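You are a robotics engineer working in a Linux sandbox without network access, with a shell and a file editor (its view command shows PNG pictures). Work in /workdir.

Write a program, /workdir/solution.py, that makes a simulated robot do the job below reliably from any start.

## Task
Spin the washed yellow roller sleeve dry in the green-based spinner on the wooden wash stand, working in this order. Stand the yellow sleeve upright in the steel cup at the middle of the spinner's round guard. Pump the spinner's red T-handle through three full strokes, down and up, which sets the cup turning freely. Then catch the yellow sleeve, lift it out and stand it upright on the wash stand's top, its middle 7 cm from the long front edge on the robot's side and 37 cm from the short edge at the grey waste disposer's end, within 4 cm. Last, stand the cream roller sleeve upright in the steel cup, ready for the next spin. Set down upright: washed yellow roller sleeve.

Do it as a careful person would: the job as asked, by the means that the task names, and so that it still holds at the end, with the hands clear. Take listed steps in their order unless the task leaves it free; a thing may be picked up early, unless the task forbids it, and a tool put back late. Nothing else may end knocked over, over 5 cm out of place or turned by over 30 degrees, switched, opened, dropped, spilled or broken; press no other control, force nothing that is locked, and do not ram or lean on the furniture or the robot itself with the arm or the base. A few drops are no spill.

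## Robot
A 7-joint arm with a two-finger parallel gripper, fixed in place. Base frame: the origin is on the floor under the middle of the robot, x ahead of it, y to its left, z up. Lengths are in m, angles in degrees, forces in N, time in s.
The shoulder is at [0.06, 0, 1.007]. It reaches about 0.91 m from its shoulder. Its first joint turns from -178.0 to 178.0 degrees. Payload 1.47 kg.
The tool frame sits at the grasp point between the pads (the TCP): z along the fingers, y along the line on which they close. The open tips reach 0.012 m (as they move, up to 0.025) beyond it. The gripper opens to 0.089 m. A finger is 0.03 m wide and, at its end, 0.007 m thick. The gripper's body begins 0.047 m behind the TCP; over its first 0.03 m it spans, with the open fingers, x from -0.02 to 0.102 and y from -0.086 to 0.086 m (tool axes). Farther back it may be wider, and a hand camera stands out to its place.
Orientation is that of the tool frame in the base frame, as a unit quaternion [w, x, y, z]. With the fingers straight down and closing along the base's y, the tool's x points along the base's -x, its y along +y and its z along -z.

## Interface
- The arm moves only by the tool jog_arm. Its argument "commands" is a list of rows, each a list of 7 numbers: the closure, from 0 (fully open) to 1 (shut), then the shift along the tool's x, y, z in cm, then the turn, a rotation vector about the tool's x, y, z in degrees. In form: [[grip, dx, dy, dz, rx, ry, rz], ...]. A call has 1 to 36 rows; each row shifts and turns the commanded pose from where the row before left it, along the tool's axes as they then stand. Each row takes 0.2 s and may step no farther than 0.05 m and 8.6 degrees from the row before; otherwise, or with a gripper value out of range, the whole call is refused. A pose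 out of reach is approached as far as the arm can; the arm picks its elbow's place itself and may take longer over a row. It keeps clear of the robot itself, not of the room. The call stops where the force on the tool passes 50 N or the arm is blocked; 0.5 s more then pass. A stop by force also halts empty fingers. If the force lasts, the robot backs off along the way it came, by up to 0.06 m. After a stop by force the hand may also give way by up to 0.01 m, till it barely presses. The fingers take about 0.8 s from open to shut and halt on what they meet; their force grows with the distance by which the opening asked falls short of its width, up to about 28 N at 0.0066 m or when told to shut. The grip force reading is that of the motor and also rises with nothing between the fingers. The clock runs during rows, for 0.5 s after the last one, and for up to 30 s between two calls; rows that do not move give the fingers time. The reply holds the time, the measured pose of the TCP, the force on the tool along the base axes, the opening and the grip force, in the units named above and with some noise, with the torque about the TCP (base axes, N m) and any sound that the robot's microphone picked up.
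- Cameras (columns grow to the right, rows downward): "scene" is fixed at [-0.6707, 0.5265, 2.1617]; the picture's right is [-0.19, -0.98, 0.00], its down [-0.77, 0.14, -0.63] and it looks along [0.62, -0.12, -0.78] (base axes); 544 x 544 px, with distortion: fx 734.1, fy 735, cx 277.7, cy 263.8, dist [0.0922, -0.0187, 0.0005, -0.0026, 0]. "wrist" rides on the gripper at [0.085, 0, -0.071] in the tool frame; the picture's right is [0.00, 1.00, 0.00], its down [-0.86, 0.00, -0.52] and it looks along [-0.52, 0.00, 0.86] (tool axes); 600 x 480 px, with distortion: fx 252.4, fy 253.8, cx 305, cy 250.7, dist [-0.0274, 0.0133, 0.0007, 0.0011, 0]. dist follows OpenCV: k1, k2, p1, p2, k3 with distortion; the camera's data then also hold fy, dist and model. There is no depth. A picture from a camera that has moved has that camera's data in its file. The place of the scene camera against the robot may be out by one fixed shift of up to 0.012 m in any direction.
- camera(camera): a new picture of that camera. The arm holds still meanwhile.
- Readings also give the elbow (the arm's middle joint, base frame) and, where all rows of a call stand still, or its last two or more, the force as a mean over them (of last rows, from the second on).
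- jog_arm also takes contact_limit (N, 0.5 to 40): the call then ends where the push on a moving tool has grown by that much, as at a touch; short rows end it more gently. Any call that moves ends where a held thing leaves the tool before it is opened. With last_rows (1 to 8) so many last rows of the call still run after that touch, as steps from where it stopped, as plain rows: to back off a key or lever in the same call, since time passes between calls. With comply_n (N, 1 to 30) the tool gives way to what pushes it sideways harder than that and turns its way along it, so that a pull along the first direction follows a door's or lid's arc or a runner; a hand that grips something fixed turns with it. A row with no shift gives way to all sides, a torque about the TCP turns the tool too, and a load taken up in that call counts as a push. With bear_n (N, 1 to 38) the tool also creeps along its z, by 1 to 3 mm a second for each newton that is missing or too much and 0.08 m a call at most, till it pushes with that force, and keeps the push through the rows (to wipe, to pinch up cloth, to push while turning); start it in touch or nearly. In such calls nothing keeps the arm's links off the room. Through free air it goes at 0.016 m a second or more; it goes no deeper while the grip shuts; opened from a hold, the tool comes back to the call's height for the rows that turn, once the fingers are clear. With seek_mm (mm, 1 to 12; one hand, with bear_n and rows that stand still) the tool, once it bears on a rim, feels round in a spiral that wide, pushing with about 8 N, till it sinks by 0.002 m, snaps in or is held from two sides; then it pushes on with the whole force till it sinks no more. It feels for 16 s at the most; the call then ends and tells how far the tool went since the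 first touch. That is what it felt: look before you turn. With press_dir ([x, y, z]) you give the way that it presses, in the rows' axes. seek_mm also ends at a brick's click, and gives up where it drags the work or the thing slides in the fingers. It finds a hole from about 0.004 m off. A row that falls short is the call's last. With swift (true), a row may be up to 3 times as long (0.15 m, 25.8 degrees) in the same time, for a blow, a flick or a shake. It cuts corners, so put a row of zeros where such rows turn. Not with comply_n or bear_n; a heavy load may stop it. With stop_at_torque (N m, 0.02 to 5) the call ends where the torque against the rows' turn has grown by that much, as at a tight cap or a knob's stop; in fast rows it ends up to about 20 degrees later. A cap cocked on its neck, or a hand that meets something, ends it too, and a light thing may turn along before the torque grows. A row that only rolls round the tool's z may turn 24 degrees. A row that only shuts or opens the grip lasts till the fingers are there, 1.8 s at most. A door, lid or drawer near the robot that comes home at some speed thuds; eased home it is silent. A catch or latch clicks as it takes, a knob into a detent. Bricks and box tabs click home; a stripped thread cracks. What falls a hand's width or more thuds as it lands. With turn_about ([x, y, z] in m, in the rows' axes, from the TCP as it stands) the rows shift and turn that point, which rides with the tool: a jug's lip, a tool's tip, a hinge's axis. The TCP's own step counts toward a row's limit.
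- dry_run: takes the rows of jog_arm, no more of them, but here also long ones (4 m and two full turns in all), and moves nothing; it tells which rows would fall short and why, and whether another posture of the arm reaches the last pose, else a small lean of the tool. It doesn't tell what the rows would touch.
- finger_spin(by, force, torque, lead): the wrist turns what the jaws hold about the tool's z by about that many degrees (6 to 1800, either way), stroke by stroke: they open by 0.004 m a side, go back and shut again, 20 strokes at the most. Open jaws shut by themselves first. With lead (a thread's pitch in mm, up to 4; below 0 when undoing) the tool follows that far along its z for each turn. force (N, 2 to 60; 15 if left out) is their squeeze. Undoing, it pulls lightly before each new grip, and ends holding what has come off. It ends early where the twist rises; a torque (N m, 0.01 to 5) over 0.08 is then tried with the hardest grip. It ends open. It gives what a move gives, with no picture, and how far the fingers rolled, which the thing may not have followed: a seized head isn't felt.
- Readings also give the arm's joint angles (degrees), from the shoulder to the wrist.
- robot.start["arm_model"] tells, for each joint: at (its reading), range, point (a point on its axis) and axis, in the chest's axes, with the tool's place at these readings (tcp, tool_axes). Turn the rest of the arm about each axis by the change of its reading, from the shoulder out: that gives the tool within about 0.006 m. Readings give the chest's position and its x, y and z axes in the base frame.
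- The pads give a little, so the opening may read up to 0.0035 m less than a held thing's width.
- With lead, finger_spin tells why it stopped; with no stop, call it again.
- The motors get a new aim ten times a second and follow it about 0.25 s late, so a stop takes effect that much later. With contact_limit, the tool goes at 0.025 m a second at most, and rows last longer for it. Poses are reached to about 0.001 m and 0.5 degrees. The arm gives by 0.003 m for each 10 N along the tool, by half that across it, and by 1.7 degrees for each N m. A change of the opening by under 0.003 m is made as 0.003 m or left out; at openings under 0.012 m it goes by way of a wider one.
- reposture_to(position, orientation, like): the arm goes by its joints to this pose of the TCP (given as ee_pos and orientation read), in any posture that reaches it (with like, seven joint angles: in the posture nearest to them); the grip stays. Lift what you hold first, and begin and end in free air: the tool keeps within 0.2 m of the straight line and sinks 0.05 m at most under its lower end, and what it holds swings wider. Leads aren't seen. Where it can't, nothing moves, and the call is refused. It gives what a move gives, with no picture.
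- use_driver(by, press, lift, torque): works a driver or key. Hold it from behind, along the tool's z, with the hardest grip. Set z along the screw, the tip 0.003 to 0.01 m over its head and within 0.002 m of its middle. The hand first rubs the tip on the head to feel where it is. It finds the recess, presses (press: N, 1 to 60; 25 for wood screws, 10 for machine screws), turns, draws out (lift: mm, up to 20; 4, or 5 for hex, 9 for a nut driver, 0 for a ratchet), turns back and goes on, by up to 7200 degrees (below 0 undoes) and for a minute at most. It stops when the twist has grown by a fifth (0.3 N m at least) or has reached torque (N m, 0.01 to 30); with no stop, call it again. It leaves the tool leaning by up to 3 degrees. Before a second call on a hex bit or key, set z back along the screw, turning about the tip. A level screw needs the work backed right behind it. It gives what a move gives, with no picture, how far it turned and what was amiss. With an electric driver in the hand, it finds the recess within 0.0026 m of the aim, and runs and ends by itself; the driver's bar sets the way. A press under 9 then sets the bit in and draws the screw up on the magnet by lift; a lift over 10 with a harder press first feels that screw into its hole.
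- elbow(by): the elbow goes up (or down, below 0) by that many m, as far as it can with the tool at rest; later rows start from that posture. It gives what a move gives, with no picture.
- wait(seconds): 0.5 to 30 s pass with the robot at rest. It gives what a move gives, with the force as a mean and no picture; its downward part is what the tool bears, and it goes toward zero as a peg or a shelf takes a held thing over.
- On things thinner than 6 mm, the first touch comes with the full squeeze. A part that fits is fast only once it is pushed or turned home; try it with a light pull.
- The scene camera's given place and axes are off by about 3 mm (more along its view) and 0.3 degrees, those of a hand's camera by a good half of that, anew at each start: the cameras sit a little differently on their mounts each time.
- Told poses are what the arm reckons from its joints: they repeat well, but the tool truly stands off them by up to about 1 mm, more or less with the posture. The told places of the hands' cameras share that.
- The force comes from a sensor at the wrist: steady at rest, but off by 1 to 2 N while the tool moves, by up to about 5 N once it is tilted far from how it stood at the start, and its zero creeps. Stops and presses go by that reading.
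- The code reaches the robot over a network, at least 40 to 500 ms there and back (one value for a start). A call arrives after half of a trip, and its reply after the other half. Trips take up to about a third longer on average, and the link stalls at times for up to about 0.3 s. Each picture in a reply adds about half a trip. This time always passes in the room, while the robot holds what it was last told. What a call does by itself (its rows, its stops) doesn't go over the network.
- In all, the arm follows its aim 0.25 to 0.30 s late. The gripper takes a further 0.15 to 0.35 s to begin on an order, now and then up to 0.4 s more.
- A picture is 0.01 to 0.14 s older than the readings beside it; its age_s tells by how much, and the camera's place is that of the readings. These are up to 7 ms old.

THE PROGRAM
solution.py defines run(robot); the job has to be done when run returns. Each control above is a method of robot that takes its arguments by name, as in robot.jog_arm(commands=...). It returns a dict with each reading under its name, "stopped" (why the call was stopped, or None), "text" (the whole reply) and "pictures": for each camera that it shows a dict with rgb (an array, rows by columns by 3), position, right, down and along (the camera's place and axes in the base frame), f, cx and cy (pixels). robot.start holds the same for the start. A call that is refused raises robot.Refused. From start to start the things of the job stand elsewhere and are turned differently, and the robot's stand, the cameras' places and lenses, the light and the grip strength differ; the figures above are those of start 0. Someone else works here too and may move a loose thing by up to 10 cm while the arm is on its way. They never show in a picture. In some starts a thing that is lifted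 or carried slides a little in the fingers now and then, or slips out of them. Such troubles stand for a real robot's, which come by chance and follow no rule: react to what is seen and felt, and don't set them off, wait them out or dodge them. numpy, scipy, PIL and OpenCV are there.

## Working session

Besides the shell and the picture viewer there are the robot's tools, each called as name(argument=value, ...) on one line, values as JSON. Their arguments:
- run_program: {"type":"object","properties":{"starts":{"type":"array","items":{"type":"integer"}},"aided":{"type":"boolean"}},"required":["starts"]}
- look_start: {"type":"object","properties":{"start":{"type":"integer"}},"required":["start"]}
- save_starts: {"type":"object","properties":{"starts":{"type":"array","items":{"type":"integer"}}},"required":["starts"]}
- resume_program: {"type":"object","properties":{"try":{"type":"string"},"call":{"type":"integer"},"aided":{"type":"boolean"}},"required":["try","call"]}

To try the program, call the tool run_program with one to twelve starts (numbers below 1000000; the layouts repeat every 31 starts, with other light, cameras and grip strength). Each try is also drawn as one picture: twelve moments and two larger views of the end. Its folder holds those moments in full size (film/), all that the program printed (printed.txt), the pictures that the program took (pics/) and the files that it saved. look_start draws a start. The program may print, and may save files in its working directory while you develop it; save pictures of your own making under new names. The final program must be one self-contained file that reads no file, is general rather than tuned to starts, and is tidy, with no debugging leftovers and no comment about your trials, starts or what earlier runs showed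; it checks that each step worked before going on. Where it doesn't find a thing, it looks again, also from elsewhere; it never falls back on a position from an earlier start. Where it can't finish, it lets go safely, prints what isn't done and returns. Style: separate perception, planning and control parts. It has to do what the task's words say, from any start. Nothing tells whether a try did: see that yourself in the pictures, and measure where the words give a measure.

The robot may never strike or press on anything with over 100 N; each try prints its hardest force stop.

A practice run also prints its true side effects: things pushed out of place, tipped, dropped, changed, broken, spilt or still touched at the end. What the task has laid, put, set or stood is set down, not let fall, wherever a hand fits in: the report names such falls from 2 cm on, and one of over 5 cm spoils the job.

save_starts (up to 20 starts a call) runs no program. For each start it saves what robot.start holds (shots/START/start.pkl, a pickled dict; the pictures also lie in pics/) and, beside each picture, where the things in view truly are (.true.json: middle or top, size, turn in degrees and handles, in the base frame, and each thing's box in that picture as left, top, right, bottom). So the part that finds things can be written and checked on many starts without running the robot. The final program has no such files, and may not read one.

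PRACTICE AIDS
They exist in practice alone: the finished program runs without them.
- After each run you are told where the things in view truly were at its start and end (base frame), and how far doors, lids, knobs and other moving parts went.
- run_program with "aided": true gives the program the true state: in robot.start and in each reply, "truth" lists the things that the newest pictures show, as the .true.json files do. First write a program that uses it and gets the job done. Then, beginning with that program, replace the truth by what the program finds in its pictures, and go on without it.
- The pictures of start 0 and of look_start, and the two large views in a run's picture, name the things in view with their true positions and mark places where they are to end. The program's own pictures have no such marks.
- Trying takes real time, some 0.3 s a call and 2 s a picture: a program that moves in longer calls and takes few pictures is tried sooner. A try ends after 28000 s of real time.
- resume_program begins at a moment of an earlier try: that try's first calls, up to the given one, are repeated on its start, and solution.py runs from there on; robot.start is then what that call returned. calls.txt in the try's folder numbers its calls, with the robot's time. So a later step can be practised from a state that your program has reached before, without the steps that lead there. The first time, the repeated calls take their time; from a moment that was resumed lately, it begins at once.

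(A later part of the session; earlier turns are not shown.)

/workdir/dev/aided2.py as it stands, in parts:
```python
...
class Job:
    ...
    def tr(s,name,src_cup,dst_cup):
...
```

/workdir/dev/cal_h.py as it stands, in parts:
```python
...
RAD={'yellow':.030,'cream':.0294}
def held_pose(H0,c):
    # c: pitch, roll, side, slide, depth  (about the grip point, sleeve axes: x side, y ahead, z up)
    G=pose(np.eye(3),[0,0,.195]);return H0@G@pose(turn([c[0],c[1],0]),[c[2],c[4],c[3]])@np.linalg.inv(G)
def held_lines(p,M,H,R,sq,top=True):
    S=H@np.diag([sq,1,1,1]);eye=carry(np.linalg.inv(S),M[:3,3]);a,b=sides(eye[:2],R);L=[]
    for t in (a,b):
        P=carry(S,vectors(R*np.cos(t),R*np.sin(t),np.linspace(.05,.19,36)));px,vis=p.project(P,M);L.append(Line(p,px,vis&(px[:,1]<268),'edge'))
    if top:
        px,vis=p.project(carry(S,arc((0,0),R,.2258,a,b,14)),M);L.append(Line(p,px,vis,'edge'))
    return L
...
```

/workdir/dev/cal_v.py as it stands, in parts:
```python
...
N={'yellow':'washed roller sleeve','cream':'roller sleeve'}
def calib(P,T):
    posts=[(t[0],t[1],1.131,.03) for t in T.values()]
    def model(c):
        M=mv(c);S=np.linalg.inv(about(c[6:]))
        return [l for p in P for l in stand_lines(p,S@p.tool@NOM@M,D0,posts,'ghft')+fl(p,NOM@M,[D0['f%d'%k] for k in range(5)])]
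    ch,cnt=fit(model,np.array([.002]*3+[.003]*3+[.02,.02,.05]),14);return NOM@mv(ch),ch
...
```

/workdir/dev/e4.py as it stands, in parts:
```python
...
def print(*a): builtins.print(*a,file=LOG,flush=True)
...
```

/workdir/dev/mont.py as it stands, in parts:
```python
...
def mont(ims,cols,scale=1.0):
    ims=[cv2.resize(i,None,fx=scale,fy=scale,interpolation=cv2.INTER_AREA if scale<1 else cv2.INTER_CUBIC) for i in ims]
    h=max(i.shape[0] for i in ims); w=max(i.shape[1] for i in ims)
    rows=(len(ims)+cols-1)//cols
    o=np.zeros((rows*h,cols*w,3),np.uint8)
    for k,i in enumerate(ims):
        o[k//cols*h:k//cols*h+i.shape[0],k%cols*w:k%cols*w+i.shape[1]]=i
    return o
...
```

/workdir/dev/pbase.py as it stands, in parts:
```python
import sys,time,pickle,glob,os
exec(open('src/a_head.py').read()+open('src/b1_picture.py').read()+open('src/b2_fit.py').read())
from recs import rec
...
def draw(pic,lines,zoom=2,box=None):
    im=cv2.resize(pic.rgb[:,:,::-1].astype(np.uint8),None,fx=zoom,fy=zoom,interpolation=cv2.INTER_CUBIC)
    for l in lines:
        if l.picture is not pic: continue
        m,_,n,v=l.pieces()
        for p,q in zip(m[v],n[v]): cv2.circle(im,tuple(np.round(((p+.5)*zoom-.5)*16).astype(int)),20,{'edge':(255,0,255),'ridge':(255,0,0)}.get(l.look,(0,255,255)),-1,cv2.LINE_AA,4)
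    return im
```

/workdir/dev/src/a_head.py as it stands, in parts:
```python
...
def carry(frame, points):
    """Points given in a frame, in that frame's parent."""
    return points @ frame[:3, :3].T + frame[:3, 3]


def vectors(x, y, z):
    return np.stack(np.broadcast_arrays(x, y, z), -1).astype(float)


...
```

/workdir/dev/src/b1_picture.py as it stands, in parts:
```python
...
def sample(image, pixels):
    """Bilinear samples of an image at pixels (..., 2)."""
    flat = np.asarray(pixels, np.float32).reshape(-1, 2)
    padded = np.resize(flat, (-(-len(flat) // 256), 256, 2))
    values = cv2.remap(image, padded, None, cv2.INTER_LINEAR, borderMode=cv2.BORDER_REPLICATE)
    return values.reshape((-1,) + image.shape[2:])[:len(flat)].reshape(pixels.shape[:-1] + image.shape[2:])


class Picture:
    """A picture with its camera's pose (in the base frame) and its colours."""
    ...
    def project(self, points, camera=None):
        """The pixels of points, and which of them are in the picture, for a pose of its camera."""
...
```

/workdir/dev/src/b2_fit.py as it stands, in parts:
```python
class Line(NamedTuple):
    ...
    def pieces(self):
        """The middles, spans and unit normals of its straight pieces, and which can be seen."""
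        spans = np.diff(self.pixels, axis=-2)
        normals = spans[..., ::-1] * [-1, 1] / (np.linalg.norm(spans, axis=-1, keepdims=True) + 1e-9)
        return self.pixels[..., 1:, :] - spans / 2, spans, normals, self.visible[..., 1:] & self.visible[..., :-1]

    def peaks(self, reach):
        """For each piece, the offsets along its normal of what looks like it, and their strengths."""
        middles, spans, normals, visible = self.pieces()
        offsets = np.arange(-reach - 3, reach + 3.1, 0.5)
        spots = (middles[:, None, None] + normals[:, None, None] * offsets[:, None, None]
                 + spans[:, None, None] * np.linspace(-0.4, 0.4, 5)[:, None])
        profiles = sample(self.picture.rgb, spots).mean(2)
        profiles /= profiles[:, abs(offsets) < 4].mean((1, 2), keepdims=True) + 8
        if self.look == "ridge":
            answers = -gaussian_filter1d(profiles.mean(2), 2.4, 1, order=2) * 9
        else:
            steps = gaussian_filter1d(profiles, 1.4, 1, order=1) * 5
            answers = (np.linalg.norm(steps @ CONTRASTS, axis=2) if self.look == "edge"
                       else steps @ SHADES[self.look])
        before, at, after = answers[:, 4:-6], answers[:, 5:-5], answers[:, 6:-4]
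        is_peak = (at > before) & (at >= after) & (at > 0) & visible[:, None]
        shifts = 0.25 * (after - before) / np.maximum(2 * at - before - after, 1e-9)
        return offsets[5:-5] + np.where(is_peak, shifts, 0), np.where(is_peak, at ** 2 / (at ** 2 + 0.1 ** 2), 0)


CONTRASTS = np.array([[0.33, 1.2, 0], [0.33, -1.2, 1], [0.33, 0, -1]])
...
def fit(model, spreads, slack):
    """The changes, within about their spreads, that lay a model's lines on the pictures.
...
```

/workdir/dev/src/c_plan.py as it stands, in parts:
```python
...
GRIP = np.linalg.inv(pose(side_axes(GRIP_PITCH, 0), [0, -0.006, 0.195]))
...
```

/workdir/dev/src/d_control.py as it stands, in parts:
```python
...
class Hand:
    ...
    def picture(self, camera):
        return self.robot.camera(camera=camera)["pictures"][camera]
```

View /workdir/dev/o.png

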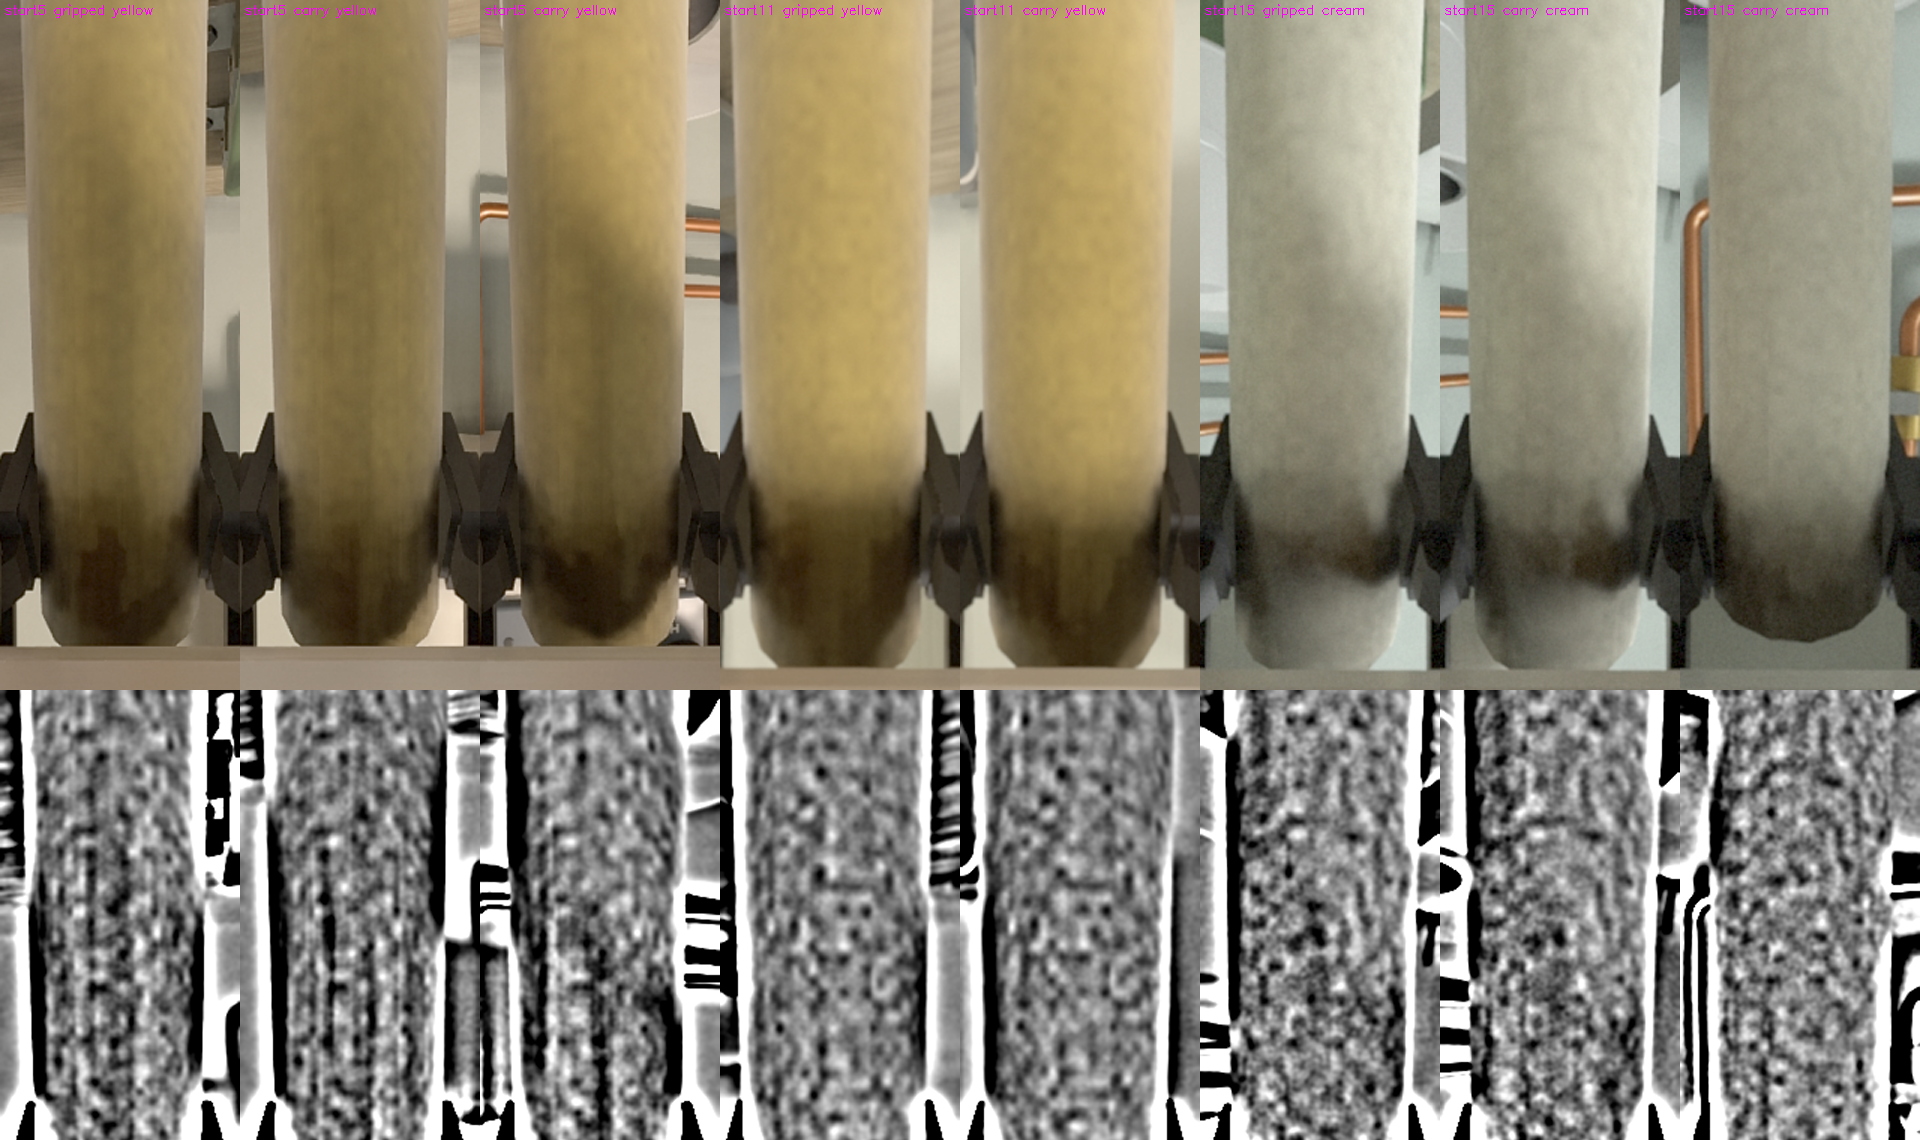

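```bash
cd /workdir/dev; python - <<'E'
s=open('src/b2_fit.py').read()
s=s.replace('''    def peaks(self, reach):''','''    def support(self, width=1.5):
        """For each piece, how clearly (0 to 1) the colour changes across it rather than along it."""
        middles, _, normals, visible = self.pieces()
        across, along = (np.linalg.norm((sample(self.picture.logs, middles + width * way)
                                         - sample(self.picture.logs, middles - width * way)) @ CONTRASTS, axis=-1)
                         for way in (normals, normals[..., ::-1] * [1, -1]))
        return visible * np.maximum(across - 2 * along, 0) / (across + 0.08)

    def peaks(self, reach):''')
open('src/b2_fit.py','w').write(s)
E
cat > cal_h2.py <<'E'
exec(open('cal_h.py').read().split("\nif __name__")[0])
res=[];ims=[]
for run,(P,T) in zip(RUNS,DATA):
    M,ch=calib(P,T);d=rec(run);o=[]
    for r in d['rec']:
        t=r['tag'].split()
        if t[0]=='gripped': n=t[1];c=np.zeros(6);ref=None
        elif not(t[0] in('carry','seated','left','left2') and r['cam']=='wrist'): continue
        p=Picture(r['pic']);tr=r['truth'].get(N[n])
        if tr is None or r['gap']>.046: continue
        sq=r['gap']/2/RAD[n]
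        mod=lambda x,top=False:held_lines(p,M,held_pose(GRIP,c+x),RAD[n],sq*(1+(c+x)[5]),top)
        x,cnt=fit(mod,np.array([.05,.01,.001,1e-6,1e-6,.03]),12);c=c+x
        e=carry(np.linalg.inv(r['tool']@GRIP),np.array(tr['centre']))-[0,0,.114]
        sl=np.arange(-.036,.006,.0005);sc=np.array([mod(np.array([0,0,0,s,0,0]),True)[2].support().mean() for s in sl]);k=sc.argmax()
        far=abs(sl-sl[k])>.003
        res.append([sl[k]*1000,e[2]*1000,sc[k],sc[far].max()])
        if abs(sl[k]-e[2])>.003 or e[2]<-.004: 
            o.append('%s:%.0f/%.0f(%.2f %.2f)'%(r['tag'][:9],*res[-1]))
            if abs(sl[k]-e[2])>.003: ims.append(draw(p,mod(np.array([0,0,0,sl[k],0,0]),True),1.5)[420:700,340:580].astype(float)**.6*255**.4)
    print(run,' '.join(o))
res=np.array(res);print(len(res),np.percentile(res[:,0]-res[:,1],[5,25,50,75,95]),np.percentile(res[:,2],[1,5,25,50]))
cv2.imwrite('o.png',mont([i.astype(np.uint8) for i in ims[:32]],8))
E
export OMP_NUM_THREADS=1 OPENBLAS_NUM_THREADS=1; time python cal_h2.py
```

```text
013_start2 gripped y:-10/-1(0.26 0.23) carry yel:-3/0(0.50 0.34) carry yel:-3/0(0.37 0.33) seated ye:-4/0(0.33 0.28) carry yel:-11/-1(0.38 0.31) carry yel:-10/-1(0.39 0.28) carry yel:-3/0(0.50 0.42) carry yel:-10/-1(0.45 0.43)
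013_start5 gripped y:-8/-1(0.36 0.31) carry yel:-4/-1(0.46 0.42) carry yel:-8/-1(0.36 0.34) carry yel:-9/-0(0.36 0.28) carry yel:-4/-1(0.38 0.35) seated ye:-10/-0(0.28 0.24) gripped y:-9/-1(0.31 0.29) carry yel:-8/-1(0.33 0.28) carry yel:-9/-0(0.34 0.30) carry yel:-4/-0(0.38 0.32) carry yel:-4/-1(0.42 0.34) seated ye:-8/-2(0.41 0.39) gripped c:-4/-1(0.31 0.27) carry cre:-4/-1(0.32 0.29) carry cre:-13/-1(0.40 0.39) carry cre:-12/-1(0.30 0.29) carry cre:-12/-1(0.37 0.36) seated cr:-4/-1(0.40 0.33)
014_start1 seated ye:-6/-1(0.38 0.33) carry yel:-6/0(0.28 0.25) gripped c:-20/-2(0.25 0.25) carry cre:-5/-2(0.31 0.29) carry cre:-12/-2(0.33 0.29)
014_start3 gripped y:-5/-1(0.35 0.30) carry yel:-5/-1(0.45 0.27) carry yel:-5/-1(0.46 0.28) seated ye:-4/-1(0.41 0.28) gripped y:-4/-1(0.44 0.28) carry yel:-5/-1(0.49 0.43) seated ye:-5/-1(0.38 0.28) gripped c:-4/-1(0.41 0.22) carry cre:-4/-1(0.34 0.27) seated cr:-4/-1(0.31 0.29)
014_start4 gripped y:-6/-3(0.59 0.34) carry yel:-6/-2(0.59 0.34) carry yel:-6/-3(0.43 0.33) gripped y:-5/-2(0.37 0.25) carry yel:-5/-1(0.34 0.30) carry yel:-5/-2(0.50 0.35) seated ye:-4/-1(0.43 0.32) carry cre:-11/-1(0.29 0.27)
014_start6 gripped y:-5/-2(0.59 0.30) left:-5/-6(0.67 0.28) left2:-6/-6(0.61 0.24) carry yel:-6/-6(0.59 0.26) seated ye:-5/-5(0.61 0.28)
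014_start7 carry yel:-11/-1(0.32 0.32) gripped y:-5/-1(0.37 0.30) carry yel:-5/-0(0.36 0.29) carry yel:-5/-1(0.45 0.36) seated ye:-5/-1(0.42 0.37) gripped c:-3/-0(0.30 0.28) carry cre:-13/0(0.37 0.33) carry cre:-12/-0(0.33 0.25) seated cr:-13/0(0.31 0.25)
014_start8 left:-8/-5(0.61 0.18) left2:-8/-6(0.61 0.19) carry yel:-9/-7(0.58 0.14) gripped c:-12/-1(0.32 0.26) carry cre:-9/-0(0.46 0.32) left:-9/-2(0.43 0.33) left2:-8/-2(0.38 0.34) carry cre:-8/-3(0.32 0.28) seated cr:-7/-1(0.34 0.21)
015_start10 gripped y:-15/-1(0.36 0.33) carry yel:-5/-1(0.39 0.32) gripped y:-10/-2(0.47 0.33) carry yel:-11/-2(0.34 0.31) carry cre:-6/-1(0.33 0.29) seated cr:-6/0(0.27 0.20)
015_start11 carry yel:-7/0(0.31 0.28) seated ye:-7/0(0.29 0.28) seated ye:-2/1(0.45 0.39) gripped c:-13/-2(0.30 0.28) carry cre:-34/-2(0.21 0.21) seated cr:-6/-1(0.32 0.23)
015_start12 carry yel:-4/-1(0.37 0.34) seated ye:-3/-0(0.36 0.31) gripped y:-5/-1(0.36 0.34) carry yel:-4/-1(0.40 0.35) carry yel:-5/-1(0.56 0.28) seated ye:-4/-0(0.41 0.30) gripped c:-4/-1(0.44 0.34) carry cre:-13/-1(0.36 0.34) carry cre:-14/-0(0.38 0.26) seated cr:-14/-1(0.35 0.32)
015_start13 gripped y:-15/-1(0.32 0.29) carry yel:-4/-1(0.46 0.34) left:-11/-2(0.34 0.30) left2:-11/-2(0.36 0.29) carry yel:-11/-2(0.40 0.34) seated ye:-12/1(0.34 0.27) gripped y:-5/-1(0.38 0.37) carry yel:-5/-1(0.42 0.39) carry yel:-5/-1(0.59 0.33) seated ye:-5/-1(0.52 0.33) gripped c:-13/-1(0.38 0.27) carry cre:-17/-1(0.31 0.30)
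015_start14 gripped y:-5/-1(0.51 0.25) carry yel:-5/-0(0.47 0.30) carry yel:-5/-0(0.40 0.28) seated ye:-4/-1(0.37 0.26) gripped y:-4/-1(0.40 0.25) carry yel:-5/-1(0.51 0.22) carry yel:-5/-1(0.73 0.27) seated ye:-5/-1(0.70 0.30) gripped c:-3/-0(0.29 0.24) carry cre:-10/-0(0.37 0.34) seated cr:-10/-0(0.33 0.29)
015_start15 gripped y:-6/-2(0.36 0.32) carry yel:-6/-1(0.37 0.37) carry yel:-6/-5(0.61 0.26) gripped y:-5/-2(0.50 0.24) carry yel:-5/-1(0.37 0.27) carry yel:-6/-2(0.52 0.24) seated ye:-6/-1(0.37 0.23) carry cre:-13/-12(0.64 0.12)
015_start16 carry yel:-5/-2(0.57 0.24) carry yel:-4/-1(0.42 0.23) seated ye:-12/-1(0.37 0.37) carry yel:-5/-2(0.50 0.24) carry yel:-5/-2(0.55 0.27) seated ye:-5/-1(0.48 0.29) carry cre:-10/0(0.39 0.33) carry cre:-12/1(0.28 0.27) seated cr:-13/1(0.32 0.31)
015_start28 carry yel:-7/0(0.47 0.44) seated ye:-9/-7(0.65 0.22) gripped y:-5/-2(0.44 0.26) carry yel:-5/-2(0.40 0.27) carry yel:-6/-3(0.60 0.34) seated ye:-6/-2(0.47 0.27) gripped c:-23/-2(0.29 0.27) carry cre:-22/-2(0.32 0.29) carry cre:-12/-2(0.35 0.34)
015_start8 carry yel:-7/-5(0.56 0.21) seated ye:-8/1(0.32 0.16) seated ye:-13/-2(0.32 0.32) gripped c:-18/-0(0.27 0.27) carry cre:-33/-34(0.42 0.34) left:-24/-1066(0.27 0.24) left2:-26/-1152(0.29 0.17)
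015_start9 seated ye:-2/1(0.40 0.31) gripped y:-5/-2(0.45 0.27) carry yel:-5/-1(0.51 0.38) gripped c:-25/-2(0.30 0.29) carry cre:-20/-3(0.38 0.33) carry cre:-14/-2(0.39 0.30) seated cr:-14/-2(0.42 0.27)
223 [-13.691  -7.018  -3.595  -2.543  -0.615] [0.25  0.282 0.34  0.386]
real	0m24.201s
user	0m23.466s
sys	0m0.824s
```

View /workdir/dev/o.png

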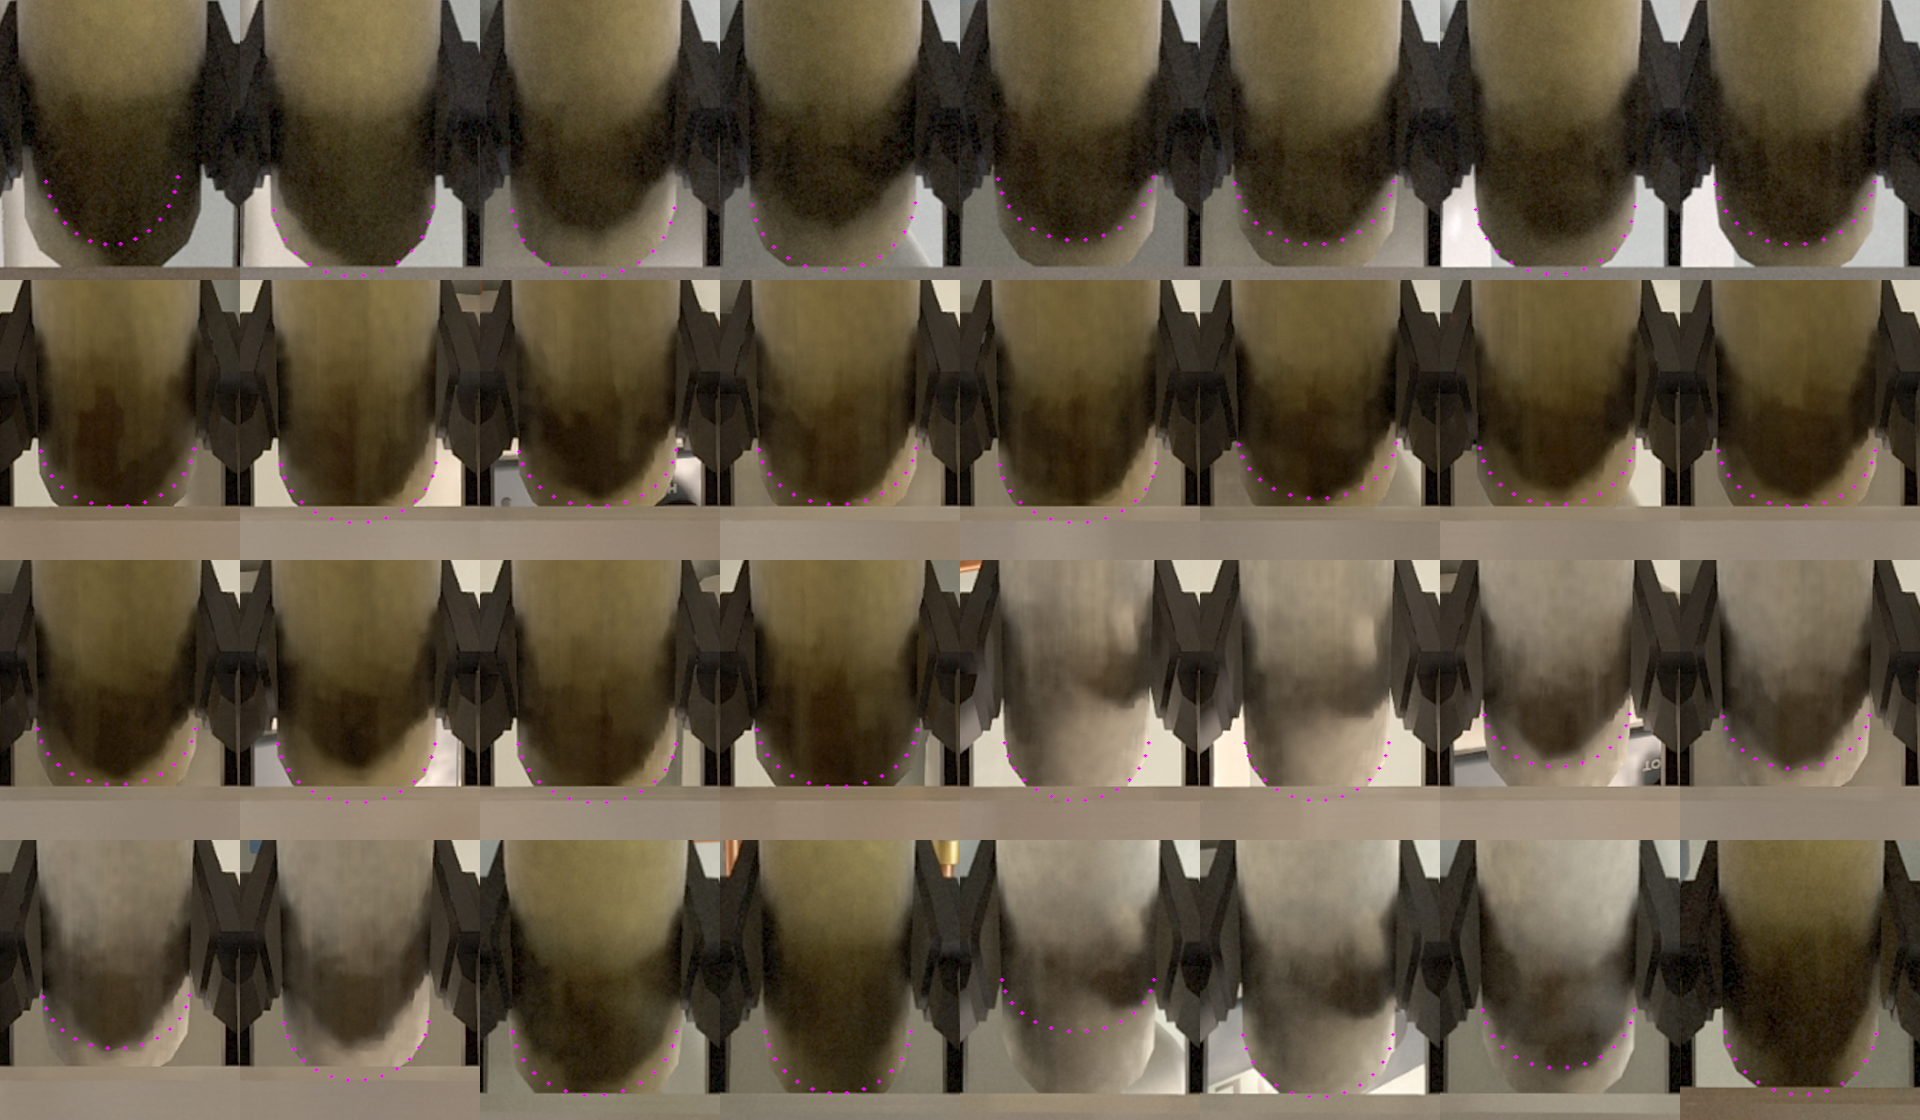

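```bash
cd /workdir/dev; cat > cal_h3.py <<'E'
exec(open('cal_h.py').read().split("\nif __name__")[0])
def grain(p):
    g=np.log(p.rgb.sum(2)+12);h=cv2.GaussianBlur(g,(0,0),1.3)-cv2.GaussianBlur(g,(0,0),4.5);return h
def unwrap(p,h,M,H,R,sq,half,z0,z1):
    x=np.arange(-half,half+1e-6,.0005);z=np.arange(z0,z1+1e-6,.0005)
    P=vectors(x[None],-R*np.sqrt(1-(x[None]/(R*sq))**2),z[:,None]);px,vis=p.project(carry(H,P),M)
    u=sample(h,px)*(vis&(px[...,1]<330));return (u/np.sqrt(cv2.blur(u*u,(21,21))+1e-6)).astype(np.float32)
res=[]
for run,(P,T) in zip(RUNS,DATA):
    M,ch=calib(P,T);d=rec(run);o=[]
    for r in d['rec']:
        t=r['tag'].split()
        if t[0]=='gripped': n=t[1];ref=None
        elif not(t[0] in('carry','seated','left','left2') and r['cam']=='wrist'): continue
        p=Picture(r['pic']);tr=r['truth'].get(N[n])
        if tr is None or r['gap']>.046: continue
        sq=.76;h=grain(p)
        e=carry(np.linalg.inv(r['tool']@GRIP),np.array(tr['centre']))-[0,0,.114]
        if ref is None: ref=e;T0=unwrap(p,h,M,GRIP,RAD[n],sq,.014,.11,.18);continue
        best=[];t0=time.time()
        for pitch in np.radians(np.arange(-6,6.1,.5)):
            U=unwrap(p,h,M,held_pose(GRIP,[pitch,0,0,0,0]),RAD[n],sq,.018,.11-.036,.18+.005)
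            C=cv2.matchTemplate(U,T0,cv2.TM_CCORR_NORMED);i,j=np.unravel_index(C.argmax(),C.shape);best.append((C.max(),np.degrees(pitch),i*.5-36,j*.5-4,C.max(1)))
        b=max(best,key=lambda b:b[0]);prof=np.max([x[4] for x in best],0);sec=prof[abs(np.arange(len(prof))*.5-36-b[2])>2.5].max()
        de=(e-ref)*1000;tp=np.degrees(de[1]/(81-de[2]))
        res.append([b[0],sec,b[1],tp,b[2],de[2]])
        if abs(b[2]-de[2])>2 or de[2]<-3 or b[0]<.25 or abs(b[1]-tp)>1: o.append('%s %.2f/%.2f s%.1f/%.1f p%.1f/%.1f x%.1f |'%(r['tag'][:9],b[0],sec,b[2],de[2],b[1],tp,b[3]))
    print(run,' '.join(o))
res=np.array(res);res=res[res[:,5]>-50];print(time.time()-t0,len(res),np.percentile(res[:,0],[1,5,25,50]),np.percentile(res[:,1],[50,95,99]),np.percentile(res[:,2]-res[:,3],[5,25,50,75,95]),np.percentile(res[:,4]-res[:,5],[1,5,50,95,99]))
E
export OMP_NUM_THREADS=1 OPENBLAS_NUM_THREADS=1; time python cal_h3.py
```

```text
013_start2 
013_start5 
014_start1 
014_start3 
014_start4 
014_start6 left 0.52/0.37 s-2.0/-0.3 p-1.5/-0.1 x1.5 | left2 0.51/0.35 s-2.0/-0.5 p-1.5/0.2 x1.5 | carry yel 0.54/0.37 s-2.0/-1.0 p-1.5/0.2 x2.0 | left 0.24/0.19 s-5.0/-3.7 p-2.0/-0.9 x4.0 | left2 0.24/0.20 s-5.0/-3.6 p-1.5/-0.4 x4.0 | carry yel 0.24/0.20 s-5.0/-3.8 p-2.5/-0.7 x4.0 | seated ye 0.19/0.18 s4.5/-3.2 p5.5/-0.6 x2.0 |
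014_start7 
014_start8 left 0.57/0.19 s-7.0/-4.6 p0.5/1.5 x-0.5 | left2 0.58/0.21 s-7.0/-5.7 p0.5/1.6 x-0.5 | carry yel 0.59/0.20 s-7.0/-6.1 p0.5/1.8 x-0.5 |
015_start10 
015_start11 
015_start12 
015_start13 seated ye 0.56/0.39 s2.0/2.8 p-0.5/1.1 x4.0 |
015_start14 
015_start15 carry yel 0.42/0.21 s-4.0/-3.8 p1.5/2.4 x-1.0 | seated ye 0.40/0.22 s-1.0/-1.3 p0.5/1.5 x-1.0 | carry cre 0.67/0.24 s-11.0/-11.1 p2.5/2.6 x-0.5 |
015_start16 
015_start28 carry yel 0.57/0.27 s-4.0/-3.5 p1.0/0.9 x-1.5 | seated ye 0.57/0.28 s-7.0/-7.0 p0.0/0.5 x-1.5 |
015_start8 carry yel 0.57/0.20 s-4.5/-4.6 p1.5/1.6 x-0.5 | carry cre 0.51/0.14 s-34.5/-33.5 p3.0/1.7 x-0.5 | left 0.10/0.10 s-22.0/-1065.5 p-4.0/-14.2 x3.5 | left2 0.11/0.10 s-16.0/-1152.1 p6.0/-9.2 x4.0 |
015_start9 
0.05126309394836426 170 [0.237 0.424 0.53  0.611] [0.343 0.449 0.483] [-1.032 -0.454 -0.152  0.189  0.619] [-1.596 -1.169 -0.166  0.434  0.829]
real	0m23.795s
user	0m23.153s
sys	0m0.632s
```

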